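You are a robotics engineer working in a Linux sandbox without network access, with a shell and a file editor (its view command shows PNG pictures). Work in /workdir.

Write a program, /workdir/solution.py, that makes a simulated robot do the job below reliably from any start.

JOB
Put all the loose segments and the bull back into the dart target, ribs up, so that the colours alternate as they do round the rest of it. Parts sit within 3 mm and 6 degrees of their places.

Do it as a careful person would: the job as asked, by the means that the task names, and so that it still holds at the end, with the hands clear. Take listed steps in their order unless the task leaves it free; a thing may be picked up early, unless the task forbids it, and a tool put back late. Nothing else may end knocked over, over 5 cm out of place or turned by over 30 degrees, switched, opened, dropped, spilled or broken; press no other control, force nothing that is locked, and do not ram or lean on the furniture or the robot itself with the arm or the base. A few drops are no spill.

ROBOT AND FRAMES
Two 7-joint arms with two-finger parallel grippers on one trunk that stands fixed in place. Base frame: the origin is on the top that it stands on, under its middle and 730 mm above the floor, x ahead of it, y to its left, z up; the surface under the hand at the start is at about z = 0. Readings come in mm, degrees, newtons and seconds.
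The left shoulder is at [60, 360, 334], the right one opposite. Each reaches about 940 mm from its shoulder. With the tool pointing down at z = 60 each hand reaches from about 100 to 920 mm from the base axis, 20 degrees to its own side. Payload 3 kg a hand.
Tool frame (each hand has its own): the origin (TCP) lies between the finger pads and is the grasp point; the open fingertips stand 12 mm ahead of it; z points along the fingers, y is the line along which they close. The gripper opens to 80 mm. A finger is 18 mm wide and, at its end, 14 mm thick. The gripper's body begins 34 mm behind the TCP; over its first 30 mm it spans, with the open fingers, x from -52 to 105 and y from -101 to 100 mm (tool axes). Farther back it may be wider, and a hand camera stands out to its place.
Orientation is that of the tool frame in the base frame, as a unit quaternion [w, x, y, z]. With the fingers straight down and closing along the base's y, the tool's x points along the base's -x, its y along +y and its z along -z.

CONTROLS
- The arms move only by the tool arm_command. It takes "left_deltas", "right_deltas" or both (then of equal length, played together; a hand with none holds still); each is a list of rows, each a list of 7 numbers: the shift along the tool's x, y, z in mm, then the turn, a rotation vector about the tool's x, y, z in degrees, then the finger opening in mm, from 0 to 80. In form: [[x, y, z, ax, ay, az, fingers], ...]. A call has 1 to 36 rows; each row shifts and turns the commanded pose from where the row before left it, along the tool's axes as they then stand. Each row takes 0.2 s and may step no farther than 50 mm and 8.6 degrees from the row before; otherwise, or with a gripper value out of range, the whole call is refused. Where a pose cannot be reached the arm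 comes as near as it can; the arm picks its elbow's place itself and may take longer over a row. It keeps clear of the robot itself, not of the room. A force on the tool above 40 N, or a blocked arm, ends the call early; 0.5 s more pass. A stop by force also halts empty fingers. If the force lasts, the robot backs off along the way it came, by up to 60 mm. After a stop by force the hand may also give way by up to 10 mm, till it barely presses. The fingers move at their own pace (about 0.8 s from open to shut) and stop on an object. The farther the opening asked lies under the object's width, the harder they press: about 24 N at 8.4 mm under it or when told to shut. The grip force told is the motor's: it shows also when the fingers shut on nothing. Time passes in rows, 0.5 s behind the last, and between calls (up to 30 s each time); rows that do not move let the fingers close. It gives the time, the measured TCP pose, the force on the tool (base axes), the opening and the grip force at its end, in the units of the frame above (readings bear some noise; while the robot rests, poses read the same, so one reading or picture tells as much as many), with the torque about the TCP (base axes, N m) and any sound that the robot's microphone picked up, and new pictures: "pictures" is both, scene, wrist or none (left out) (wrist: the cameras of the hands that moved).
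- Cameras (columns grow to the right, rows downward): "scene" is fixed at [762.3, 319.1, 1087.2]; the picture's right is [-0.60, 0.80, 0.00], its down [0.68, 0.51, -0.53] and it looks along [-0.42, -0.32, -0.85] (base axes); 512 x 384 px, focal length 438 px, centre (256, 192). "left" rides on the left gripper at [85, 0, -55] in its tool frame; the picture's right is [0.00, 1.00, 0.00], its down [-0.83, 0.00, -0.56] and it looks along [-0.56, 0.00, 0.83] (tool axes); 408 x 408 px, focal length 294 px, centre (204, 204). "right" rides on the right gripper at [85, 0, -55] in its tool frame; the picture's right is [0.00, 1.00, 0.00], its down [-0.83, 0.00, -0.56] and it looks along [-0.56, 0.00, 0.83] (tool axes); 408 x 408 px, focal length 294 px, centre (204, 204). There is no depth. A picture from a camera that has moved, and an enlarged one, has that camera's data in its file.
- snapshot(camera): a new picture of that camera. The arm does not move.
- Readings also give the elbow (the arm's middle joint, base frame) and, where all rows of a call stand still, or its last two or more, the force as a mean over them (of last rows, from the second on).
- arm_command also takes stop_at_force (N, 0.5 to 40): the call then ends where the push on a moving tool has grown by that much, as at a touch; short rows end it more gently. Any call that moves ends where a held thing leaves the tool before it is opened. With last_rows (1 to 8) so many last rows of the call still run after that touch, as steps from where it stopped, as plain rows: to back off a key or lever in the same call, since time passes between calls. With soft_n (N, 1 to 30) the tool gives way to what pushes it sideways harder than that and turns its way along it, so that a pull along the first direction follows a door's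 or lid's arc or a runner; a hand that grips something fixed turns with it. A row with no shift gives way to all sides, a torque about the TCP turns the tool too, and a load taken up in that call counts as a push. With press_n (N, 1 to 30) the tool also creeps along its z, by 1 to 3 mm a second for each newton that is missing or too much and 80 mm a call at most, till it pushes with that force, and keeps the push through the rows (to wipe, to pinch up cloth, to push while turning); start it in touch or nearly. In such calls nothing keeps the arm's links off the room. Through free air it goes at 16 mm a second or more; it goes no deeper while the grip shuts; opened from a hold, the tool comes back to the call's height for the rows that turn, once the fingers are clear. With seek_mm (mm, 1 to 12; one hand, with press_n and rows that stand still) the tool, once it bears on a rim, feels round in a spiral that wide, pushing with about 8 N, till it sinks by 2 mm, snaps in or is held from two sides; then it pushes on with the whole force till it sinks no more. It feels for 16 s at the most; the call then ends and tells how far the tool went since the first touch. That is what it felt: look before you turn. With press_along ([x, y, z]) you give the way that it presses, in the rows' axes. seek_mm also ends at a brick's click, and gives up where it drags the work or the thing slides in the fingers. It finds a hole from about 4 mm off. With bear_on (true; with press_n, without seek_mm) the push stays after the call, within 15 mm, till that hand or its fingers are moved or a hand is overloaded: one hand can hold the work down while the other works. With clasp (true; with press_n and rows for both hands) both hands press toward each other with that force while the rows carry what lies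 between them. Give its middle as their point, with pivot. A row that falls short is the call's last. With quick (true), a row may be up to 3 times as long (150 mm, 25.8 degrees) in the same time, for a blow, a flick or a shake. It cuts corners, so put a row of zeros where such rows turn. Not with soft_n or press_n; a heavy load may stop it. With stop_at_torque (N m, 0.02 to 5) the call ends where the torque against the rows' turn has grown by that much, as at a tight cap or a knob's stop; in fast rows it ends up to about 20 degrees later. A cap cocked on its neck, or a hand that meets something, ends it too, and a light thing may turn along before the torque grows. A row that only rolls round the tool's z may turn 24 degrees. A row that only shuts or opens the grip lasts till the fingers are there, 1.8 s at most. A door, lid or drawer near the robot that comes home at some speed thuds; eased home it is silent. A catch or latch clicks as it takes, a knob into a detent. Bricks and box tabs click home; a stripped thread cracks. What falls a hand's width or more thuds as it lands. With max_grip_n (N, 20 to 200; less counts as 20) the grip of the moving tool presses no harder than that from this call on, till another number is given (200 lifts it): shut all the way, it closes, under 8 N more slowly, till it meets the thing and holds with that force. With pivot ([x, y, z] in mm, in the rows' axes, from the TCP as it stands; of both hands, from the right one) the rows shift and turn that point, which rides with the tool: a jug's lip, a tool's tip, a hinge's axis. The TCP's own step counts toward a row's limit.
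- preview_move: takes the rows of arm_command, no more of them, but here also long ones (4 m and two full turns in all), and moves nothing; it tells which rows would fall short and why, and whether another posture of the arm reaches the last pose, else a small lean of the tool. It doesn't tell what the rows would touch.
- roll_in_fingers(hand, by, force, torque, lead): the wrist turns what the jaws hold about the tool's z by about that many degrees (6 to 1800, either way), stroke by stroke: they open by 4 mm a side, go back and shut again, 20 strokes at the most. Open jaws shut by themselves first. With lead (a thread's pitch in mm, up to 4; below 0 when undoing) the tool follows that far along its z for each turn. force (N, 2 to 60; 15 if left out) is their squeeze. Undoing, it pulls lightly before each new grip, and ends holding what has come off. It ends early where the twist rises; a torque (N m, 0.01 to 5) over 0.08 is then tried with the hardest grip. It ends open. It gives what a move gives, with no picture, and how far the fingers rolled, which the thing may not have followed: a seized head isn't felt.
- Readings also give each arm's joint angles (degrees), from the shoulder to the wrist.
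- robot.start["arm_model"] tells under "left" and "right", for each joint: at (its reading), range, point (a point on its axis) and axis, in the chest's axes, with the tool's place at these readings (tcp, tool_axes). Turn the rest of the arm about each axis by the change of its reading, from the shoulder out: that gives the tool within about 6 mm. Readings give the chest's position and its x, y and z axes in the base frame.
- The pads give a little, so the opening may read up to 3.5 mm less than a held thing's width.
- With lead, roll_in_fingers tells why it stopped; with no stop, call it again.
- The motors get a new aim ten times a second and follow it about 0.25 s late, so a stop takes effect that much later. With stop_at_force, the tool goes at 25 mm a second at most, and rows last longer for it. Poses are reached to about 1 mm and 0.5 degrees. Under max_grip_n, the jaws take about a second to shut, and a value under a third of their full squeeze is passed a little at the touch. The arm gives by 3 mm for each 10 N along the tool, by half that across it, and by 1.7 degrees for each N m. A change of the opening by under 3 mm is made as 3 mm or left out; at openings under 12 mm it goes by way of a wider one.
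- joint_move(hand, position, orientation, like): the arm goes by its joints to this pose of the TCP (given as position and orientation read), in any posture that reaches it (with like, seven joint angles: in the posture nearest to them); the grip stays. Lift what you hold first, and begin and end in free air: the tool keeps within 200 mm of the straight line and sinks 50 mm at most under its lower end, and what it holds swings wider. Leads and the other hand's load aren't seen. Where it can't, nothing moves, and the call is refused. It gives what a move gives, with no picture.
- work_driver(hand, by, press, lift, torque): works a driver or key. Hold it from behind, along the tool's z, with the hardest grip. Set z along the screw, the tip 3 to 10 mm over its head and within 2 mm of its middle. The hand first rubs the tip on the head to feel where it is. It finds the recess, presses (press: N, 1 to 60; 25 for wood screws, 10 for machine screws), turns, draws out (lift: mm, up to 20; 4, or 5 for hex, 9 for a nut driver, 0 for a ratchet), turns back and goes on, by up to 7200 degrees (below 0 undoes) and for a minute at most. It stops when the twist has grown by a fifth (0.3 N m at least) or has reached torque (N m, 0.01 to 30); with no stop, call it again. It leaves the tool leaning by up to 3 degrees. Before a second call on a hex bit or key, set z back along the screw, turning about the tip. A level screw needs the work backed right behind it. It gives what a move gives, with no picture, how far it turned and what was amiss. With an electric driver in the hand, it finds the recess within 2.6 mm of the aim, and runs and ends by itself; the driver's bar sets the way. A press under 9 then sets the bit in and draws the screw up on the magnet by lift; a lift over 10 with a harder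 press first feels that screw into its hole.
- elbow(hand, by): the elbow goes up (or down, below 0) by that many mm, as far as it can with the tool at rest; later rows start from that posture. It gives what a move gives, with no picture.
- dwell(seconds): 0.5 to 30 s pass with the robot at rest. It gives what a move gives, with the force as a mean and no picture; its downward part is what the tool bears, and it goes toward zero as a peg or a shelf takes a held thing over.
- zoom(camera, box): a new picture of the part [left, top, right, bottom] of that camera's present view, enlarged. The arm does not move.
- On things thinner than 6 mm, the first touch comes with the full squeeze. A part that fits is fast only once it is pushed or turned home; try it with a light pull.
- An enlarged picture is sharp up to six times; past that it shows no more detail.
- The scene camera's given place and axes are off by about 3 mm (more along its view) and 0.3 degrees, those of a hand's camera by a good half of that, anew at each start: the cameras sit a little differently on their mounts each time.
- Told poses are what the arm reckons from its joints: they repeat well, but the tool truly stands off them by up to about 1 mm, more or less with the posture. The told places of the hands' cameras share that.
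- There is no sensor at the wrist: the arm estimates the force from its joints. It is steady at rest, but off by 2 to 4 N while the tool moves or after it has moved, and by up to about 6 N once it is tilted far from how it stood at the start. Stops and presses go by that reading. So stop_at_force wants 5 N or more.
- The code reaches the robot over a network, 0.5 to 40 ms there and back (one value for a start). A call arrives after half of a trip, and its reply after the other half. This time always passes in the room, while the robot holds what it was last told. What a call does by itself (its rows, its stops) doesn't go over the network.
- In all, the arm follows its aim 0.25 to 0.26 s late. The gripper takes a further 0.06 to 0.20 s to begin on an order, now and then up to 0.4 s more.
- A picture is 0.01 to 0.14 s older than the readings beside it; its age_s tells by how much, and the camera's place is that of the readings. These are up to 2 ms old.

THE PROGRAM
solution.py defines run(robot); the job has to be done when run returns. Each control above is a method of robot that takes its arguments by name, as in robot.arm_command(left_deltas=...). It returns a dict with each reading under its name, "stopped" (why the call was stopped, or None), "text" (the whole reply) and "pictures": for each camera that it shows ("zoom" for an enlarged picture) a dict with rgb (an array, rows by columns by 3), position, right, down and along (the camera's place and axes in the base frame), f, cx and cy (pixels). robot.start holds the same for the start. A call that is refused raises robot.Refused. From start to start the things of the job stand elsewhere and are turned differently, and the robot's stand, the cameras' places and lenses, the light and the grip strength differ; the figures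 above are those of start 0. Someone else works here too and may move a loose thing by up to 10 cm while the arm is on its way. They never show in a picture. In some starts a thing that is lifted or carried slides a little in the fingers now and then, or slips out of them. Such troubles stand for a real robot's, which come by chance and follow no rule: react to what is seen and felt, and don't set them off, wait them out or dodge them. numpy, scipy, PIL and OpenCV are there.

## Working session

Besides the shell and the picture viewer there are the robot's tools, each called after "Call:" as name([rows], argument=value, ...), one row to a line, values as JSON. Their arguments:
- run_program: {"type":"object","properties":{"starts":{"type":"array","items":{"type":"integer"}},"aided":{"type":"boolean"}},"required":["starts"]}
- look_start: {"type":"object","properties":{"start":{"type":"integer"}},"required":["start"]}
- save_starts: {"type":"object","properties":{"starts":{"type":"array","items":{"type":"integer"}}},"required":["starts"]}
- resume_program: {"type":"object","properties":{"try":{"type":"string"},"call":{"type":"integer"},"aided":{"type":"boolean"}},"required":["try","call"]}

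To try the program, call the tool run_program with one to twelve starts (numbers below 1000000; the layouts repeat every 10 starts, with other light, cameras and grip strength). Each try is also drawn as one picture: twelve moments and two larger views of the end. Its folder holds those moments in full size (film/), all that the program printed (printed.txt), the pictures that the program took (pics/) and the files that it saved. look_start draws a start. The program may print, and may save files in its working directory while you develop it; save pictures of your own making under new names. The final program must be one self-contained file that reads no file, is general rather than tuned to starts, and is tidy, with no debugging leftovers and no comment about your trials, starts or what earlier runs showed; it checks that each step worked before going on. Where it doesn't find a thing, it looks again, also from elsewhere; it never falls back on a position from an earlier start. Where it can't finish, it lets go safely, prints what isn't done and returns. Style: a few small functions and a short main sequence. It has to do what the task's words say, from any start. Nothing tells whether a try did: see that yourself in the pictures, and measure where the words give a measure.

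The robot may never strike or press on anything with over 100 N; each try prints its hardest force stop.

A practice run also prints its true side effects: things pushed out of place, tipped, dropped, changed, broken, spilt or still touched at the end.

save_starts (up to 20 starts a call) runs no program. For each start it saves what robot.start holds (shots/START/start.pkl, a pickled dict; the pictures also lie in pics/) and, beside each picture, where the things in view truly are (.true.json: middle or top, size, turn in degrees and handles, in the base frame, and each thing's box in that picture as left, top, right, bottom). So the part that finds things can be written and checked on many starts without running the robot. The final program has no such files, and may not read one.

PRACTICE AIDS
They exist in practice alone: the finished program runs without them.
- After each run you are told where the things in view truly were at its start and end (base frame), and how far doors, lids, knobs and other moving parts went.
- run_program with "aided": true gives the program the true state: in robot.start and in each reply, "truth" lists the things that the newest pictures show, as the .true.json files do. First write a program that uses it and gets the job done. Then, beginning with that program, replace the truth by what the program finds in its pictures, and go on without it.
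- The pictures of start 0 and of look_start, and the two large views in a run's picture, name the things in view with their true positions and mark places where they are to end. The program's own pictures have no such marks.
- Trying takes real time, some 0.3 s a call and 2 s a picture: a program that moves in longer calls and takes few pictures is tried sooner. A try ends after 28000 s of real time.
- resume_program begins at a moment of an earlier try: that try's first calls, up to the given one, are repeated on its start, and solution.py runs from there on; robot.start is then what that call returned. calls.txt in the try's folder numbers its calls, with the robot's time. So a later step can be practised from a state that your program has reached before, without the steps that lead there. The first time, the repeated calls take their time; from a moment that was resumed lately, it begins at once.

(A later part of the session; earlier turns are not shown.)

```bash
cd /workdir; cut -c1-230 runs/007_start0/printed.txt | head -64
```

```text
left go [330. 480. 420.] err [-0.4  0.3 -1. ] [ 0.27 -0.19  0.19] None t 3.1 [1.6, -0.4, -0.6] 80.0 [-4.3, -51.1, -14.4, 147.7, -10.9, 82.4, 7.8]
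jm [ 0.1 -0.2  0.1] [ 11.74  -8.47  14.41 160.54   4.52  27.74  22.  ] [-1.64 -0.13  1.69 -0.04  0.68 -0.04 -0.3 ] 4.8 None
   [0, 0, 0] [ 0.3 -0.1  0.4] [-0.11  0.    0.23] [0.8, -1.1, -0.4] 1.3 [10.2, -8.5, 16.1, 160.6, 5.2, 27.7, 21.6]
   [0, 0, 50] [ 0.2 -0.3  0. ] [-0.11  0.    0.11] [0.5, -1.1, -0.6] 0.9 [8.6, 1.8, 16.2, 160.5, -1.4, 17.8, 26.2]
   [0, 0, 0] [ 0.3 -0.4 -0.1] [-0.11  0.    0.11] [0.6, -1.0, -0.7] 1.0 [8.6, 1.7, 16.2, 160.6, -1.3, 17.7, 26.2]
   [0.3, 0, 0] [ 0.  -0.4 -0.1] [-0.11  0.    0.11] [0.6, -1.0, -0.7] 0.7 [8.6, 1.7, 16.2, 160.6, -1.3, 17.7, 26.2]
   [0.3, 0, 0] [-0.3 -0.4 -0.1] [-0.11  0.    0.11] [0.5, -0.9, -0.7] 0.7 [8.6, 1.7, 16.2, 160.6, -1.3, 17.7, 26.2]
   [0, 0.3, 0] [0.3 0.2 0. ] [-0.11  0.    0.23] [0.5, -0.5, -1.1] 0.8 [8.7, 1.7, 16.3, 160.6, -1.3, 17.7, 26.3]
   [-0.3, 0, 0] [ 0.2 -0.2 -0.1] [-0.11  0.    0.23] [0.8, -0.5, -1.4] 0.7 [8.6, 1.7, 16.3, 160.6, -1.3, 17.7, 26.3]
   [0, -0.6, 0] [0.2 0.4 0. ] [-0.11  0.    0.23] [0.8, -0.6, -1.4] 0.7 [8.6, 1.7, 16.3, 160.6, -1.3, 17.7, 26.3]
   [1, 1, 0] [-0.1  0.3  0. ] [-0.11  0.    0.11] [1.2, -0.9, -1.6] 0.8 [8.7, 1.7, 16.3, 160.7, -1.3, 17.7, 26.4]
   [0, 0, 10] [ 0.5 -0.1  0.3] [-0.11  0.    0.11] [0.9, -0.6, 0.3] 0.7 [8.7, 3.9, 15.7, 160.5, -3.6, 15.7, 28.0]
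   [0, 0, 3] [ 0.4 -0.2  0.4] [-0.11  0.    0.23] [1.0, -0.6, -0.2] 0.7 [8.8, 4.6, 15.5, 160.4, -4.4, 15.2, 28.6]
   [0, 0, 3] [-0.3  0.4 -0.4] [-0.11  0.    0.11] [0.6, -1.0, -0.5] 1.1 [8.9, 5.2, 15.2, 160.2, -5.0, 14.8, 29.1]
   [0, 0, 10] [ 0.5 -0.   0.1] [-0.11  0.    0.11] [0.4, -1.2, -0.3] 1.4 [9.5, 7.5, 14.0, 160.0, -7.7, 12.9, 31.0]
   [0, 0, -70] [ 0.8 -0.   0. ] [-0.11 -0.11  0.11] [0.5, -0.8, -0.1] 0.9 [9.0, -7.7, 17.6, 160.9, 5.4, 26.4, 21.7]
jm [-0.2 -0.3  0.1] [  1.47 -29.39  43.89 173.94  37.48  34.    29.  ] [-1.77 -1.01  2.31 -0.14  2.42  0.9  -1.6 ] 1.6 None
   [0, 0, 0] [ 0.12 -0.26  0.1 ] [-0.09  0.13  0.04] [1.8, -0.7, 1.2] 0.7 [-0.3, -30.3, 46.2, 173.8, 39.8, 34.8, 27.4]
   [0, 0, 50] [-0.5   0.08  0.  ] [-0.09  0.13  0.04] [1.9, -1.5, 0.0] 1.1 [-9.5, -13.7, 55.7, 173.6, 39.6, 18.2, 27.3]
   [0, 0, 0] [-0.14 -0.38 -0.3 ] [-0.09  0.13  0.04] [1.9, -1.8, -0.5] 0.9 [-9.2, -13.9, 55.6, 173.7, 39.9, 18.2, 27.1]
   [0.3, 0, 0] [-0.44 -0.38 -0.3 ] [-0.09  0.13  0.04] [1.9, -1.8, -0.5] 0.7 [-9.2, -13.9, 55.6, 173.7, 39.9, 18.2, 27.1]
   [0.3, 0, 0] [ 0.19  0.14 -0.2 ] [-0.09  0.13  0.04] [2.0, -1.7, -0.4] 0.7 [-9.1, -13.9, 55.7, 173.7, 39.9, 18.2, 27.3]
   [0, 0.3, 0] [ 0.19 -0.16 -0.2 ] [-0.09  0.13  0.04] [2.0, -1.7, -0.4] 0.8 [-9.1, -13.9, 55.7, 173.7, 39.9, 18.2, 27.3]
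   [-0.3, 0, 0] [ 0.49 -0.16 -0.2 ] [-0.09  0.13  0.04] [2.0, -1.7, -0.4] 0.7 [-9.1, -13.9, 55.7, 173.7, 39.9, 18.2, 27.3]
   [0, -0.6, 0] [ 0.49  0.44 -0.2 ] [-0.09  0.13  0.04] [2.0, -1.7, -0.4] 0.7 [-9.1, -13.9, 55.7, 173.7, 39.9, 18.2, 27.3]
   [1, 1, 0] [0.46 0.04 0.1 ] [-0.09  0.13  0.04] [2.1, -1.5, 0.1] 0.8 [-8.9, -14.0, 55.8, 173.7, 40.0, 18.2, 27.5]
   [0, 0, 10] [0.02 0.31 0.3 ] [-0.09  0.13  0.04] [0.8, -0.6, -0.2] 0.7 [-12.4, -9.7, 58.1, 173.6, 36.5, 14.1, 29.6]
   [0, 0, 3] [-0.1   0.25 -0.6 ] [-0.09  0.13  0.04] [0.5, -0.1, 0.3] 0.7 [-13.3, -8.8, 58.6, 173.7, 35.5, 13.2, 30.2]
   [0, 0, 3] [ 0.3  -0.11  0.1 ] [-0.09  0.13  0.04] [0.4, 0.2, 0.3] 1.2 [-15.0, -7.3, 59.6, 173.8, 33.4, 11.7, 31.6]
   [0, 0, 10] [ 0.08  0.18 -0.7 ] [-0.09  0.13  0.04] [0.8, -0.4, -0.1] 1.3 [-31.7, -4.2, 75.2, 173.7, 30.0, 8.4, 33.6]
   [0, 0, -70] [ 0.52 -0.09 -0.1 ] [-0.04 -0.23  0.15] [0.6, 0.3, 0.4] 1.1 [-7.5, -32.6, 56.4, 173.0, 48.3, 36.7, 22.4]
jm [ 0.5  0.2 -0.1] [ -68.78   20.03  114.95  160.88  145.04  -32.82 -102.  ] [-0.32 -0.33  0.15 -0.18  0.56  0.12 -0.7 ] 3.6 None
   [0, 0, 0] [-0.5  0.2  0.2] [0.   0.   0.11] [0.7, -0.9, -0.2] 0.7 [-69.0, 19.7, 115.0, 160.7, 145.6, -32.6, -102.6]
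   [0, 0, 50] [ 0.  -0.2  0.4] [-0.11  0.11  0.23] [0.9, -1.4, -0.6] 1.0 [-38.4, 12.9, 83.9, 161.2, 143.0, -21.4, -99.4]
   [0, 0, 0] [-0.2 -0.2  0.2] [0.   0.   0.11] [0.9, -1.4, -0.5] 0.9 [-38.5, 12.8, 84.1, 161.2, 143.0, -21.4, -99.4]
   [0.3, 0, 0] [-0.5 -0.2  0.2] [0.   0.   0.11] [0.9, -1.3, -0.4] 0.7 [-38.5, 12.8, 84.1, 161.2, 143.0, -21.5, -99.4]
   [0.3, 0, 0] [-0.8 -0.2  0.2] [0.   0.   0.11] [0.9, -1.3, -0.5] 0.8 [-38.5, 12.8, 84.1, 161.2, 143.0, -21.5, -99.4]
   [0, 0.3, 0] [-0.1  0.4  0.1] [0.   0.   0.11] [1.0, -1.5, -0.3] 0.7 [-38.2, 12.7, 84.0, 161.2, 143.1, -21.4, -99.2]
   [-0.3, 0, 0] [0.1 0.4 0.1] [0.   0.   0.11] [1.0, -1.5, -0.3] 0.7 [-38.2, 12.8, 84.0, 161.2, 143.1, -21.4, -99.2]
   [0, -0.6, 0] [-0.4  0.1  0.2] [0.   0.   0.11] [0.9, -1.4, -0.8] 0.8 [-38.4, 12.8, 84.1, 161.2, 143.0, -21.4, -99.4]
   [1, 1, 0] [ 0.4 -0.2  0.2] [0.   0.   0.11] [1.1, -1.5, -0.5] 0.7 [-38.3, 12.6, 84.3, 161.4, 143.2, -21.3, -99.1]
   [0, 0, 10] [-0.1 -0.1 -0.5] [0.   0.   0.11] [0.7, -1.3, -2.0] 0.8 [-30.4, 13.1, 77.4, 161.9, 139.3, -19.7, -94.3]
   [0, 0, 3] [-0.4  0.4 -0.5] [-0.11  0.    0.11] [0.3, -0.8, -1.6] 0.7 [-28.1, 13.2, 75.4, 162.0, 138.0, -19.2, -92.7]
   [0, 0, 3] [-0.4  0.1 -0.3] [0.   0.   0.11] [0.2, -0.3, -1.7] 1.2 [-25.5, 13.4, 73.1, 162.3, 136.4, -18.7, -90.7]
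   [0, 0, 10] [ 0.1 -0.3  0.4] [0.   0.   0.11] [0.9, -0.8, -0.2] 1.3 [-17.2, 13.7, 66.1, 163.3, 131.1, -16.6, -84.0]
   [0, 0, -70] [ 0.3 -0.   0.2] [0.   0.   0.11] [1.0, -0.6, -0.6] 1.1 [-67.8, 18.1, 113.7, 160.9, 146.5, -31.0, -103.2]
time: 46.6
left_position: [330.0, 479.7, 419.9]
left_orientation: [0.001, -0.172, 0.985, -0.001]
left_force: [1.5, -0.2, -0.4]
left_moment: [-0.05, 0.2, 0.04]
left_grip_width: 80.0
left_finger_force: 0.1
left_joint angles: [-3.6, -51.1, -14.7, 147.5, -11.4, 82.7, 8.4]
left_elbow: [-137.2, 369.1, 594.9]
right_position: [238.4, -239.3, 143.8]
right_orientation: [0.0, 0.001, 1.0, 0.0]
right_force: [1.0, -0.6, -0.6]
right_moment: [0.17, 0.12, -0.05]
right_grip_width: 30.4
right_finger_force: 0.2
right_joint angles: [-67.8, 18.1, 113.7, 160.9, 146.5, -31.0, -103.2]
right_elbow: [155.2, -392.8, 645.1]
right joints allow a turn about the tool's z of: [240.0, -110.0]
```

```bash
cd /workdir; ls; ls dev runs; cat lib0.py; cat dev/kin.py
```

```text
dev
lib0.py
mont.py
montage.py
pics
runs
shots
solution.py
start0
dev:
boardfit.py
boardfit2.py
coarse.py
kin.py
overlay.py
pole.py
pole2.py
reach.py
shape.py
t.py

runs:
002_start1
003_start0
004_start0
005_start1
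006_start0
007_start0
import numpy as np, pickle
from scipy.spatial.transform import Rotation as Rot
def quat2R(q): return Rot.from_quat([q[1],q[2],q[3],q[0]]).as_matrix()
DOWN=np.diag([-1.,1,-1])
def toolR(yaw,tilt=0):
    return Rot.from_euler('z',yaw,degrees=True).as_matrix()@DOWN@Rot.from_euler('y',tilt,degrees=True).as_matrix()
class Arm:
    def __init__(s,robot,hand):
        s.r=robot; s.h=hand; s.last=robot.start; s.open=80
    def pose(s): return np.array(s.last[s.h+'_position']),quat2R(s.last[s.h+'_orientation'])
    def rows(s,p,R,op,step=45,ang=8):
        p0,R0=s.pose()
        rv=Rot.from_matrix(R0.T@R).as_rotvec(degrees=True)
        n=int(max(1,np.ceil(np.linalg.norm(p-p0)/step),np.ceil(np.linalg.norm(rv)/ang)))
        rows=[];Rc=R0
        for i in range(n):
            rows.append([*map(float,Rc.T@(p-p0)/n),*map(float,rv/n),op]); Rc=Rc@Rot.from_rotvec(rv/n,degrees=True).as_matrix()
        return rows
    def go(s,p,R,op=None,step=45,**kw):
        if op is not None: s.open=op
        p=np.array(p,float)
        rows=s.rows(p,R,s.open,step)
        s.last=s.r.arm_command(**{s.h+'_deltas':rows},**kw)
        p1,R1=s.pose()
        print(s.h,'go',np.round(p,1),'err',np.round(p1-p,2),np.round(Rot.from_matrix(R.T@R1).as_rotvec(degrees=True),2),s.last['stopped'],'t',s.last['time'],s.last[s.h+'_force'],s.last[s.h+'_grip_width'],s.last[s.h+'_joint angles'])
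        return s.last
def cam_to_tcp(c,R): return np.array(c,float)-R@np.array([85,0,-55.])
def proj(pic,X):
    d=np.asarray(X,float)-pic['position']
    z=d@pic['along']
    return np.stack([pic['cx']+pic['f']*(d@pic['right'])/z,pic['cy']+pic['f']*(d@pic['down'])/z],-1)
def lookat(arm,X,yaw,tilt,dist,half,P,name):
    R=toolR(yaw,tilt)
    al=R@np.array([-0.5592,0,0.829])
    arm.go(cam_to_tcp(np.array(X)-al*dist,R),R)
    arm.last=arm.r.dwell(seconds=0.5)
    h=max(34,294*half/dist)
    z=arm.r.zoom(camera=arm.h,box=[204-h,204-h,204+h,204+h])
    P[name]=z['pictures']['zoom']
import numpy as np
from scipy.spatial.transform import Rotation as Rot

def unit(v): return v/np.linalg.norm(v,axis=-1,keepdims=True)

# Balls (x, y, z, radius) round the hand in the tool's frame, round an arm's foot, and round the pole.
HAND_BALLS = np.array([(0, y, -60, 29) for y in (-75, -38, 0, 38, 75)] + [(0, y, -88, 30) for y in (-75, -38, 38, 75)]
                      + [(88, 0, -58, 22), (55, 0, -75, 14), (-38, 0, -50, 20), (-38, 0, -68, 20), (0, 0, -20, 22)]
                      + [(0, 0, -z, 48) for z in (120, 160, 200, 245)] + [(0,-68,-125,28),(0,68,-125,28)], float)
FOOT_BALLS = np.array([(0, 0, 10, 74), (0, 0, 50, 68), (0, 0, 95, 62)] + [(0, 0, z, 57) for z in (140, 185, 230, 280, 334)]
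                      + [(x, y, 25, 55) for x in (-50, -100) for y in (-42, 42)] + [(-60, 0, 75, 58)], float)
POLE_BALLS = np.array([(0, 0, 15, 54), (0, 0, 45, 52)] + [(x, 0, 105, 33) for x in (-80, -45, -10, 25, 60)]
                      + [(16 - 0.2 * z, 0, z, 23) for z in range(150, 1100, 30)], float)

def gaps(a,b):
    return (np.linalg.norm(a[...,:,None,:3]-b[...,None,:,:3],axis=-1)-a[...,:,None,3]-b[...,None,:,3]).min((-1,-2))

class Chain:
    def __init__(s,start,hand):
        m=start['arm_model'][hand]; off=np.array(start['chest position'])
        s.at=np.array(m['at']); s.range=np.array(m['range']); s.point=np.array(m['point'])+off
        s.axis=unit(np.array(m['axis']))
        s.tcp=np.array(m['tcp'])+off; s.R=Rot.from_matrix(np.array(m['tool_axes']).T).as_matrix()
        s.foot=FOOT_BALLS+[*s.point[0,:2],0,0]
        s.K=np.cross(np.eye(3),s.axis[:,None]); s.K2=s.K@s.K
    def fk(s,q):
        q=np.radians(np.atleast_2d(q)-s.at); n=len(q); R=np.tile(np.eye(3),(n,1,1)); t=np.zeros((n,3)); P=[];A=[]
        for i in range(7):
            P.append(R@s.point[i]+t);A.append(R@s.axis[i])
            R=R@(np.eye(3)+np.sin(q[:,i,None,None])*s.K[i]+(1-np.cos(q[:,i,None,None]))*s.K2[i]); t=P[-1]-R@s.point[i]
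        return R@s.tcp+t,R@s.R,np.stack(P,1),np.stack(A,1)
    def ik(s,p,R,q,steps=25):
        q=np.array(np.atleast_2d(q),float)
        for _ in range(steps):
            tp,tR,P,A=s.fk(q)
            e=np.c_[(p-tp)/300,Rot.from_matrix(R@tR.transpose(0,2,1)).as_rotvec()]
            J=np.concatenate([np.cross(A,tp[:,None]-P)/300,A],2)
            dq=np.degrees(J@np.linalg.solve(J.transpose(0,2,1)@J+1e-3*np.eye(6),e[...,None]))[...,0]
            q=np.clip(q+dq*np.minimum(1,25/(abs(dq).max(1,keepdims=True)+1e-9)),*s.range.T)
        return q,np.linalg.norm(e,axis=1)<.004
    def balls(s,q):
        tp,tR,P,A=s.fk(q); S,U,E,W=P[:,1],P[:,2],P[:,3],P[:,4]
        f=A[:,4]*np.sign(((W-E)*A[:,4]).sum(1,keepdims=True)); y=A[:,5]*s.axis[0,2]
        def B(*l): return np.stack([np.c_[c,np.full(len(c),r)] for c,r in l],1)
        upper=B((S-72*A[:,1],58),(S+72*A[:,1],58),*[(S+(U-S)*k,58) for k in(.2,.4,.6)])
        elbow=B((S+(U-S)*.8,58),(E-55*A[:,3],58),(E+55*A[:,3],58),(W-330*f,58))
        fore=B((W-270*f,58),(W-215*f+20*y,50),(W-160*f+60*y,36),(W-110*f+75*y,34),(W-60*f+80*y,38))
        wrist=B((W+78*y,52),(W,54))
        hand=np.concatenate([tp[:,None]+HAND_BALLS[:,:3]@tR.transpose(0,2,1),np.broadcast_to(HAND_BALLS[:,3:],(len(tp),len(HAND_BALLS),1))],2)
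        return upper,elbow,fore,wrist,hand
    def clearance(s,q,others):
        upper,elbow,fore,wrist,hand=s.balls(q); C=np.concatenate
        far=C([wrist,hand],1)
        return np.min([gaps(C([upper,elbow,fore,far],1),others),gaps(C([elbow,fore,far],1),s.foot),gaps(far,upper),gaps(fore[:,2:],upper),
                       gaps(hand[:,:14],C([elbow,fore],1)),(C([elbow,fore,wrist],1)@[0,0,1,-1]).min(1)-45],0)

def dot(a,b): return (a*b).sum(-1)
def spin(axis,angle):
    K=np.cross(np.eye(3),np.asarray(axis,float)[...,None,:]); a=np.asarray(angle)[...,None,None]
    return np.eye(3)+np.sin(a)*K+(1-np.cos(a))*(K@K)
def apply(R,v): return (R@np.asarray(v)[...,None])[...,0]
def back(R): return np.swapaxes(R,-1,-2)
def turn(axis,a,b): return np.arctan2(dot(np.cross(a,b),axis),dot(a,b)-dot(a,axis)*dot(b,axis))
def turns_for(axis,v,w,c,sign):
    k=dot(v,axis)*dot(w,axis); x=(c-k)/(np.hypot(dot(v,w)-k,dot(np.cross(v,w),axis))+1e-12)
    return turn(axis,v,w)+sign*np.arccos(np.where(abs(x)<=1,x,np.nan))
def postures(s,p,R,step=4):
    a=s.axis; S,E,W0=s.point[1],s.point[3],s.point[4]
    q7,b1,b2=[g.ravel() for g in np.meshgrid(np.arange(*s.range[6],step),[-1,1],[-1,1])]
    t7=np.radians(q7-s.at[6]); G=R@s.R.T; G6=G@spin(a[6],-t7)
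    W=p+G@(s.point[6]-s.tcp)+G6@(W0-s.point[6])-S
    t4=turns_for(a[3],W0-E,S-E,(dot(W0-E,W0-E)+dot(S-E,S-E)-dot(W,W))/2,-1)
    R4=spin(a[3],t4); n0,n=unit(R4@(W0-E)+E-S),unit(W); k=unit(np.cross(n0,n))
    Rs=spin(k,turn(k,n0,n)); Rs=spin(n,turns_for(n,apply(Rs,R4@a[4]),G6@a[5],0,b1))@Rs
    t2=turns_for(a[1],a[2],a[0],Rs@a[2]@a[0],b2); R2=spin(a[1],t2)
    t1=turn(a[0],R2@a[2],Rs@a[2]); t3=turn(a[2],a[1],back(spin(a[0],t1)@R2)@Rs@a[1])
    Rw=back(Rs@R4)@G6; t5=turn(a[4],a[5],Rw@a[5]); t6=turn(a[5],a[4],back(spin(a[4],t5))@Rw@a[4])
    mid=s.range.mean(1)
    return (np.degrees(np.c_[t1,t2,t3,t4,t5,t6,t7])+s.at-mid+180)%360-180+mid
Chain.postures=postures
```

```bash
cd /workdir; cat dev/coarse.py; cat dev/shape.py; cat dev/boardfit2.py; cat solution.py
```

```text
import pickle,numpy as np,cv2,sys,json
np.set_printoptions(suppress=True,linewidth=160)
from scipy.signal import fftconvolve
sys.path.insert(0,'.')
from lib0 import proj
def find(p,step=3.):
    xs=np.arange(-100,900,step);ys=np.arange(-900,900,step)
    X,Y=np.meshgrid(xs,ys,indexing='ij')
    u=proj(p,np.stack([X,Y,0*X+21],-1)).astype(np.float32)-.5
    im=cv2.remap(p['rgb'],u[...,0],u[...,1],cv2.INTER_LINEAR)
    f=im.astype(float); s=f.sum(2)+40
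    yel=np.clip((np.minimum(f[...,0],f[...,1])-f[...,2])/s,0,1); gr=(f[...,1]-f[...,0])/s
    g=np.arange(-66,67)*step; A,B=np.meshgrid(g,g,indexing='ij'); r=np.hypot(A,B); e=np.exp(10j*np.arctan2(B,A))
    single=((r>35)&(r<103))|((r>127)&(r<176)); ring=((r>107)&(r<123))|((r>180)&(r<196))
    H=fftconvolve(yel,e*single,'same')+fftconvolve(gr,e*ring,'same')
    i,j=np.unravel_index(abs(H).argmax(),H.shape)
    return xs[i],ys[j],np.degrees(np.angle(H[i,j]))/10,abs(H[i,j]),im
ims=[]
for s in range(20):
    d=pickle.load(open(f'shots/{s}/start.pkl','rb'))
    x,y,a,h,im=find(d['pictures']['scene'])
    t=json.load(open(f'shots/{s}/pics/000_scene.true.json'))['things']
    c=np.array([k['centre'][:2] for k in t])
    dl=np.hypot(*(c-[60,360]).T);dr=np.hypot(*(c-[60,-360]).T)
    print(s,x,y,round(a,1),round(h))
    if s<10:
        print('   ',sorted([(int(min(a,b)),int(max(a,b))) for a,b in zip(dl,dr)])[:6], 'max',int(np.minimum(dl,dr).max()),'pole',np.sort(np.hypot(*c.T))[:2].round(),'board',np.sort(np.hypot(*(c-[x,y]).T))[:2].round())
        dd=np.linalg.norm(c[:,None]-c[None],axis=2)+np.eye(len(c))*999; print('   min sep',dd.min())
        ims.append(im)
cv2.imwrite('pics/a.png',np.vstack([np.hstack(ims[i:i+2]) for i in range(0,10,2)])[...,::-1])
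import pickle,numpy as np,cv2,sys
from scipy.optimize import least_squares
from scipy.ndimage import map_coordinates,gaussian_filter
sys.path.insert(0,'.')
from lib0 import proj,Rot
P=pickle.load(open('runs/004_start0/e2.pkl','rb'))
HA=np.radians(9)
def seg(a,b,n): 
    t=np.linspace(.12,.88,n)[:,None]; a=np.array(a,float);b=np.array(b,float); return a+(b-a)*t, np.tile((b-a)/np.linalg.norm(b-a),(n,1))
def model(s,radial):
    ri,ro,g,h,rc,l,w,H=s
    out=[]
    ai,ao=HA-np.arcsin(g/ri),HA-np.arcsin(g/ro)
    for z in (0,h):
        for r,a in((ri,ai),(ro,ao)):
            t=np.linspace(-a,a,14)*.85
            out.append((np.c_[r*np.cos(t),r*np.sin(t),np.full(14,z)],np.c_[-np.sin(t),np.cos(t),0*t]))
        for sg in(-1,1): out.append(seg([ri*np.cos(ai),sg*ri*np.sin(ai),z],[ro*np.cos(ao),sg*ro*np.sin(ao),z],14))
    for r,a in((ri,ai),(ro,ao)):
        for sg in(-1,1): out.append(seg([r*np.cos(a),sg*r*np.sin(a),0],[r*np.cos(a),sg*r*np.sin(a),h],5))
    a,b=(l/2,w/2) if radial else (w/2,l/2)
    c=[(rc-a,-b),(rc+a,-b),(rc+a,b),(rc-a,b)]
    for i in range(4):
        for z in(h,H): out.append(seg([*c[i],z],[*c[(i+1)%4],z],6))
        out.append(seg([*c[i],h],[*c[i],H],4))
    return np.vstack([o[0] for o in out]),np.vstack([o[1] for o in out])
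def inside(X,s,radial,e=.1):
    ri,ro,g,h,rc,l,w,H=s
    r=np.hypot(X[...,0],X[...,1]); side=X[...,0]*np.sin(HA)-abs(X[...,1])*np.cos(HA)
    a,b=(l/2,w/2) if radial else (w/2,l/2)
    return ((r>ri+e)&(r<ro-e)&(side>g+e)&(X[...,2]<h-e))|((abs(X[...,0]-rc)<a-e)&(abs(X[...,1])<b-e)&(X[...,2]<H-e)&(X[...,2]>h-1))
def fit(name,s0,radial,c,yaw):
    pics=[P[f'{name}{k}'] for k in range(4)]
    ims=[gaussian_filter(np.sqrt(p['rgb'].astype(float)),(.8,.8,0)) for p in pics]
    rm=(s0[0]+s0[1])/2
    x=np.r_[s0,np.tile([c[0],c[1],0,yaw],4)]
    def world(x,k,X):
        q=x[8+4*k:12+4*k]; R=Rot.from_euler('z',q[3],degrees=True).as_matrix()
        return (X-[rm,0,0])@R.T+q[:3],R
    for it,rng in enumerate([22,16,12,8,6,4,3,3,3]):
        obs=[]
        X,T=model(x[:8],radial)
        for k,p in enumerate(pics):
            W,R=world(x,k,X); cam=R.T@(p['position']-x[8+4*k:11+4*k])+[rm,0,0]
            d=cam-X; d/=np.linalg.norm(d,axis=1)[:,None]
            vis=~inside(X[:,None]+d[:,None]*np.arange(.5,50,.5)[None,:,None],x[:8],radial).any(1)
            u=proj(p,W); t=proj(p,W+T@R.T*.1)-u; ln=np.linalg.norm(t,axis=1); t/=ln[:,None]; n=np.c_[-t[:,1],t[:,0]]
            vis&=ln>.15*p['f']/220*.1*2
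            o=np.arange(-rng,rng+.01,.25); S=u[:,None]+n[:,None]*o[None,:,None]-.5
            prof=np.stack([map_coordinates(ims[k][...,ch],[S[...,1],S[...,0]],order=1) for ch in range(3)],-1)
            g=np.linalg.norm(np.gradient(prof,axis=1),axis=2); j=g.argmax(1); gm=g.max(1)
            vis&=(j>0)&(j<len(o)-1)&(gm>(.12 if it<4 else .04))
            obs.append((vis,n,u+n*o[j][:,None],np.minimum(gm,.3)/.3))
        def res(y):
            X,_=model(y[:8],radial); r=[]
            for k,p in enumerate(pics):
                vis,n,m,wt=obs[k]; r.append((((proj(p,world(y,k,X)[0])-m)*n).sum(1)*wt)[vis])
                r.append([y[10+4*k]*3])
            r.append((y[:8]-s0)*(10 if it<3 else .05))
            return np.concatenate(r)
        sol=least_squares(res,x,loss='soft_l1' if it<3 else 'cauchy',f_scale=max(.6,rng/8)); x=sol.x
    print(name,np.round(x[:8],2),'len',x[1]-x[0]); print(np.round(x[8:].reshape(4,4),2),np.median(abs(sol.fun)))
    outs=[]
    for k,p in enumerate(pics):
        im=p['rgb'].copy(); X,_=model(x[:8],radial); u=proj(p,world(x,k,X)[0])
        for a in u[obs[k][0]]: cv2.circle(im,(int(a[0]),int(a[1])),1,(255,0,255),-1)
        outs.append(im)
    return np.hstack(outs)
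r=[fit('narrow',[24.5,103,1.4,16,75,20,7,26],True,[393,293],57),
fit('long',[176,190.5,1.4,16,183,20,7,26],False,[309,91],97),
fit('short',[105.5,120,1.4,16,112.7,20,7,26],False,[433,195],12),
fit('wide',[122,173.5,1.4,16,148,20,7,26],True,[320,-684],-25)]
cv2.imwrite('pics/a.png',np.vstack(r)[...,::-1])
exec(open('dev/boardfit.py').read().split("p=P['b']")[0])
def bmodel(s):
    # s: r0 r1 r2 r3 r4 r5, t0 t1 t(ring) t(spoke)
    pts=[];tan=[];pol=[]
    for i in range(6):
        t=s[6+min(i,2)]
        a=np.radians(np.arange(0,360,18)[:,None]+ (np.array([9.]) if i<2 else np.arange(3,16,2.))[None]).ravel()
        for sg in(-1,1):
            r=s[i]+sg*t/2
            pts.append(np.c_[r*np.cos(a),r*np.sin(a),0*a]);tan.append(np.c_[-np.sin(a),np.cos(a),0*a]*sg)
    r=np.r_[np.arange(30,102,5),111,118,np.arange(129,175,5),184,191]
    for k in range(20):
        a=np.radians(18*k);e=np.array([np.cos(a),np.sin(a),0]);n=np.array([-e[1],e[0],0])
        for sg in(-1,1):
            pts.append(r[:,None]*e+n*sg*s[9]/2);tan.append(np.tile(-e*sg,(len(r),1)))
    return np.vstack(pts),np.vstack(tan)
s0=np.array([9.3,22.5,105.3,123.3,178,196,2,3,2,2])
pics=[P[n] for n in names]
ims=[gaussian_filter(p['rgb'].astype(float).min(2),.6) for p in pics]
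x=np.r_[s0,np.tile([c[0],c[1],c[2],0.],len(pics))]
def world(x,k,X):
    q=x[10+4*k:14+4*k]; R=Rot.from_euler('z',q[3],degrees=True).as_matrix()
    return X@R.T+q[:3],R
# coarse: brute force xy per view
for k,p in enumerate(pics):
    X,T=bmodel(np.r_[s0[:6],0,0,0,0]); im=gaussian_filter(ims[k],1)-gaussian_filter(ims[k],8); best=[]
    for dx in np.arange(-4,4,.4):
        for dy in np.arange(-4,4,.4):
            u=proj(p,X+c+[dx,dy,0])-.5; best.append((map_coordinates(im,[u[:,1],u[:,0]],order=1).sum(),dx,dy))
    x[10+4*k:12+4*k]+=max(best)[1:]
for it,rng in enumerate([1,.8,.6,.5,.5,.5]):
    obs=[];X,T=bmodel(x[:10])
    for k,p in enumerate(pics):
        W,R=world(x,k,X); N=np.cross(T@R.T,[0,0,1])
        o=np.linspace(-rng,rng,41); S=proj(p,W[:,None]+N[:,None]*o[None,:,None])-.5
        prof=map_coordinates(ims[k],[S[...,1],S[...,0]],order=3,cval=np.nan,mode='constant')
        g=-np.gradient(prof,axis=1); ok=np.isfinite(g).all(1); g=np.nan_to_num(g); j=g.argmax(1)
        emp=W[:,0]-c[0]<-np.hypot(*(W-c)[:,:2].T)*np.cos(np.radians(35))
        ok&=(j>0)&(j<40)&(prof[:,0]-prof[:,-1]>25)&(emp|(np.hypot(*X[:,:2].T)<26)|(k<2)|(k>13))
        obs.append((ok,N,W+N*o[j][:,None]))
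    def res(y):
        X,_=bmodel(y[:10]);r=[]
        for k,p in enumerate(pics):
            ok,N,M=obs[k]; W=world(y,k,X[ok])[0]; d=W-p['position']; W2=p['position']+d*((M[ok,2]-p['position'][2])/d[:,2])[:,None]
            r.append(((W2-M[ok])*N[ok]).sum(1)*(.3 if k==0 else 1))
        Q=y[10:].reshape(-1,4); r.append(((Q-Q.mean(0))*.1).ravel()); r.append([(y[5]-196)*100])
        return np.concatenate(r)
    sol=least_squares(res,x,loss='cauchy',f_scale=.15);x=sol.x
    print(np.round(x[:10],2),np.median(abs(sol.fun)))
for k,n in enumerate(names): print(n,np.round(x[10+4*k:14+4*k],2),obs[k][0].sum(),np.round(pics[k]['position']))

Q=x[10:].reshape(-1,4)
# solve for scale and hand-eye offset: cam + s*(Q-cam) + Rc@off = C
A=[];b=[]
for k,p in enumerate(pics):
    Rc=np.c_[p['right'],p['down'],p['along']]
    A.append(np.c_[Q[k,:3]-p['position'],Rc,-np.eye(3)]);b.append(-p['position'])
A=np.vstack(A);b=np.concatenate(b);y=np.linalg.lstsq(A,b,rcond=None)[0];print(y,np.std(A@y-b),x[:10]*y[0])
import numpy as np, pickle
from scipy.spatial.transform import Rotation as Rot
def quat2R(q): return Rot.from_quat([q[1],q[2],q[3],q[0]]).as_matrix()
DOWN=np.diag([-1.,1,-1])
def toolR(yaw,tilt=0):
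    return Rot.from_euler('z',yaw,degrees=True).as_matrix()@DOWN@Rot.from_euler('y',tilt,degrees=True).as_matrix()
class Arm:
    def __init__(s,robot,hand):
        s.r=robot; s.h=hand; s.last=robot.start; s.open=80
    def pose(s): return np.array(s.last[s.h+'_position']),quat2R(s.last[s.h+'_orientation'])
    def rows(s,p,R,op,step=45,ang=8):
        p0,R0=s.pose()
        rv=Rot.from_matrix(R0.T@R).as_rotvec(degrees=True)
        n=int(max(1,np.ceil(np.linalg.norm(p-p0)/step),np.ceil(np.linalg.norm(rv)/ang)))
        rows=[];Rc=R0
        for i in range(n):
            rows.append([*map(float,Rc.T@(p-p0)/n),*map(float,rv/n),op]); Rc=Rc@Rot.from_rotvec(rv/n,degrees=True).as_matrix()
        return rows
    def go(s,p,R,op=None,step=45,**kw):
        if op is not None: s.open=op
        p=np.array(p,float)
        rows=s.rows(p,R,s.open,step)
        s.last=s.r.arm_command(**{s.h+'_deltas':rows},**kw)
        p1,R1=s.pose()
        print(s.h,'go',np.round(p,1),'err',np.round(p1-p,2),np.round(Rot.from_matrix(R.T@R1).as_rotvec(degrees=True),2),s.last['stopped'],'t',s.last['time'],s.last[s.h+'_force'],s.last[s.h+'_grip_width'],s.last[s.h+'_joint angles'])
        return s.last
def cam_to_tcp(c,R): return np.array(c,float)-R@np.array([85,0,-55.])
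def proj(pic,X):
    d=np.asarray(X,float)-pic['position']
    z=d@pic['along']
    return np.stack([pic['cx']+pic['f']*(d@pic['right'])/z,pic['cy']+pic['f']*(d@pic['down'])/z],-1)
def lookat(arm,X,yaw,tilt,dist,half,P,name):
    R=toolR(yaw,tilt)
    al=R@np.array([-0.5592,0,0.829])
    arm.go(cam_to_tcp(np.array(X)-al*dist,R),R)
    arm.last=arm.r.dwell(seconds=0.5)
    h=max(34,294*half/dist)
    z=arm.r.zoom(camera=arm.h,box=[204-h,204-h,204+h,204+h])
    P[name]=z['pictures']['zoom']
import numpy as np
from scipy.spatial.transform import Rotation as Rot

def unit(v): return v/np.linalg.norm(v,axis=-1,keepdims=True)

# Balls (x, y, z, radius) round the hand in the tool's frame, round an arm's foot, and round the pole.
HAND_BALLS = np.array([(0, y, -60, 29) for y in (-75, -38, 0, 38, 75)] + [(0, y, -88, 30) for y in (-75, -38, 38, 75)]
                      + [(88, 0, -58, 22), (55, 0, -75, 14), (-38, 0, -50, 20), (-38, 0, -68, 20), (0, 0, -20, 22)]
                      + [(0, 0, -z, 48) for z in (120, 160, 200, 245)] + [(0,-68,-125,28),(0,68,-125,28)], float)
FOOT_BALLS = np.array([(0, 0, 10, 74), (0, 0, 50, 68), (0, 0, 95, 62)] + [(0, 0, z, 57) for z in (140, 185, 230, 280, 334)]
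                      + [(x, y, 25, 55) for x in (-50, -100) for y in (-42, 42)] + [(-60, 0, 75, 58)], float)
POLE_BALLS = np.array([(0, 0, 15, 54), (0, 0, 45, 52)] + [(x, 0, 105, 33) for x in (-80, -45, -10, 25, 60)]
                      + [(16 - 0.2 * z, 0, z, 23) for z in range(150, 1100, 30)], float)

def gaps(a,b):
    return (np.linalg.norm(a[...,:,None,:3]-b[...,None,:,:3],axis=-1)-a[...,:,None,3]-b[...,None,:,3]).min((-1,-2))

class Chain:
    def __init__(s,start,hand):
        m=start['arm_model'][hand]; off=np.array(start['chest position'])
        s.at=np.array(m['at']); s.range=np.array(m['range']); s.point=np.array(m['point'])+off
        s.axis=unit(np.array(m['axis']))
        s.tcp=np.array(m['tcp'])+off; s.R=Rot.from_matrix(np.array(m['tool_axes']).T).as_matrix()
        s.foot=FOOT_BALLS+[*s.point[0,:2],0,0]
        s.K=np.cross(np.eye(3),s.axis[:,None]); s.K2=s.K@s.K
    def fk(s,q):
        q=np.radians(np.atleast_2d(q)-s.at); n=len(q); R=np.tile(np.eye(3),(n,1,1)); t=np.zeros((n,3)); P=[];A=[]
        for i in range(7):
            P.append(R@s.point[i]+t);A.append(R@s.axis[i])
            R=R@(np.eye(3)+np.sin(q[:,i,None,None])*s.K[i]+(1-np.cos(q[:,i,None,None]))*s.K2[i]); t=P[-1]-R@s.point[i]
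        return R@s.tcp+t,R@s.R,np.stack(P,1),np.stack(A,1)
    def ik(s,p,R,q,steps=25):
        q=np.array(np.atleast_2d(q),float)
        for _ in range(steps):
            tp,tR,P,A=s.fk(q)
            e=np.c_[(p-tp)/300,Rot.from_matrix(R@tR.transpose(0,2,1)).as_rotvec()]
            J=np.concatenate([np.cross(A,tp[:,None]-P)/300,A],2)
            dq=np.degrees(J@np.linalg.solve(J.transpose(0,2,1)@J+1e-3*np.eye(6),e[...,None]))[...,0]
            q=np.clip(q+dq*np.minimum(1,25/(abs(dq).max(1,keepdims=True)+1e-9)),*s.range.T)
        return q,np.linalg.norm(e,axis=1)<.004
    def balls(s,q):
        tp,tR,P,A=s.fk(q); S,U,E,W=P[:,1],P[:,2],P[:,3],P[:,4]
        f=A[:,4]*np.sign(((W-E)*A[:,4]).sum(1,keepdims=True)); y=A[:,5]*s.axis[0,2]
        def B(*l): return np.stack([np.c_[c,np.full(len(c),r)] for c,r in l],1)
        upper=B((S-72*A[:,1],58),(S+72*A[:,1],58),*[(S+(U-S)*k,58) for k in(.2,.4,.6)])
        elbow=B((S+(U-S)*.8,58),(E-55*A[:,3],58),(E+55*A[:,3],58),(W-330*f,58))
        fore=B((W-270*f,58),(W-215*f+20*y,50),(W-160*f+60*y,36),(W-110*f+75*y,34),(W-60*f+80*y,38))
        wrist=B((W+78*y,52),(W,54))
        hand=np.concatenate([tp[:,None]+HAND_BALLS[:,:3]@tR.transpose(0,2,1),np.broadcast_to(HAND_BALLS[:,3:],(len(tp),len(HAND_BALLS),1))],2)
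        return upper,elbow,fore,wrist,hand
    def clearance(s,q,others):
        upper,elbow,fore,wrist,hand=s.balls(q); C=np.concatenate
        far=C([wrist,hand],1)
        return np.min([gaps(C([upper,elbow,fore,far],1),others),gaps(C([elbow,fore,far],1),s.foot),gaps(far,upper),gaps(fore[:,2:],upper),
                       gaps(hand[:,:14],C([elbow,fore],1)),(C([elbow,fore,wrist],1)@[0,0,1,-1]).min(1)-45],0)

def dot(a,b): return (a*b).sum(-1)
def spin(axis,angle):
    K=np.cross(np.eye(3),np.asarray(axis,float)[...,None,:]); a=np.asarray(angle)[...,None,None]
    return np.eye(3)+np.sin(a)*K+(1-np.cos(a))*(K@K)
def apply(R,v): return (R@np.asarray(v)[...,None])[...,0]
def back(R): return np.swapaxes(R,-1,-2)
def turn(axis,a,b): return np.arctan2(dot(np.cross(a,b),axis),dot(a,b)-dot(a,axis)*dot(b,axis))
def turns_for(axis,v,w,c,sign):
    k=dot(v,axis)*dot(w,axis); x=(c-k)/(np.hypot(dot(v,w)-k,dot(np.cross(v,w),axis))+1e-12)
    return turn(axis,v,w)+sign*np.arccos(np.where(abs(x)<=1,x,np.nan))
def postures(s,p,R,step=4):
    a=s.axis; S,E,W0=s.point[1],s.point[3],s.point[4]
    q7,b1,b2=[g.ravel() for g in np.meshgrid(np.arange(*s.range[6],step),[-1,1],[-1,1])]
    t7=np.radians(q7-s.at[6]); G=R@s.R.T; G6=G@spin(a[6],-t7)
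    W=p+G@(s.point[6]-s.tcp)+G6@(W0-s.point[6])-S
    t4=turns_for(a[3],W0-E,S-E,(dot(W0-E,W0-E)+dot(S-E,S-E)-dot(W,W))/2,-1)
    R4=spin(a[3],t4); n0,n=unit(R4@(W0-E)+E-S),unit(W); k=unit(np.cross(n0,n))
    Rs=spin(k,turn(k,n0,n)); Rs=spin(n,turns_for(n,apply(Rs,R4@a[4]),G6@a[5],0,b1))@Rs
    t2=turns_for(a[1],a[2],a[0],Rs@a[2]@a[0],b2); R2=spin(a[1],t2)
    t1=turn(a[0],R2@a[2],Rs@a[2]); t3=turn(a[2],a[1],back(spin(a[0],t1)@R2)@Rs@a[1])
    Rw=back(Rs@R4)@G6; t5=turn(a[4],a[5],Rw@a[5]); t6=turn(a[5],a[4],back(spin(a[4],t5))@Rw@a[4])
    mid=s.range.mean(1)
    return (np.degrees(np.c_[t1,t2,t3,t4,t5,t6,t7])+s.at-mid+180)%360-180+mid
Chain.postures=postures
def run(robot):
    np.set_printoptions(precision=2,suppress=True,linewidth=200)
    L=Arm(robot,'left');A=Arm(robot,'right'); c=Chain(robot.start,'right')
    L.go([330,480,420],toolR(20))
    def jm(p,R,j7):
        q=c.postures(np.array(p,float),R,1); q=q[((q>c.range[:,0])&(q<c.range[:,1])).all(1)]
        q0=np.array(A.last['right_joint angles']); q0[6]=j7 if j7 is not None else q0[6]
        like=q[np.linalg.norm(q-q0,axis=1).argmin()]
        o=Rot.from_matrix(R).as_quat(); t0=A.last['time']
        A.last=robot.joint_move(hand='right',position=list(map(float,p)),orientation=[float(o[3]),*map(float,o[:3])],like=list(map(float,like)))
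        print('jm',A.pose()[0]-p,like,np.array(A.last['right_joint angles'])-like,round(A.last['time']-t0,2),A.last['stopped'])
    for p,yaw,j7 in(([400,-200,150],0,None),([300,-200,150],-20,-20),([240,-240,150],0,-30)):
        R=toolR(yaw); jm(p,R,j7); cmd=np.array(p,float)
        for d,n in (([0,0,0],1),([0,0,50],2),([0,0,0],2),([.3,0,0],1),([.3,0,0],1),([0,.3,0],1),([-.3,0,0],1),([0,-.6,0],1),([1,1,0],1),([0,0,10],1),([0,0,3],1),([0,0,3],3),([0,0,10],4),([0,0,-70],2)):
            t0=A.last['time']
            A.last=robot.arm_command(right_deltas=[[*[x/n for x in d],0,0,0,30]]*n); cmd=cmd+R@d
            p1,R1=A.pose()
            print('  ',d,R.T@(p1-cmd),Rot.from_matrix(R.T@R1).as_rotvec(degrees=True),A.last['right_force'],round(A.last['time']-t0,2),A.last['right_joint angles'])
    # touch the wall tops and the table
    print(A.last['text']); print(A.last['right_orientation'])
    for p in ([295,-191,50],[225,-191,50],[330,-191,50],[470,-520,30],[300,-480,30]):
        A.go([*A.pose()[0][:2],110],toolR(0),op=0); A.go([*p[:2],110],toolR(0)); A.go(p,toolR(0))
        A.last=robot.arm_command(right_deltas=[[0,0,2,0,0,0,0]]*15,stop_at_force=5); print(A.last['right_position'],A.last['right_force'],A.last['stopped'],A.last['right_grip_width'])
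```

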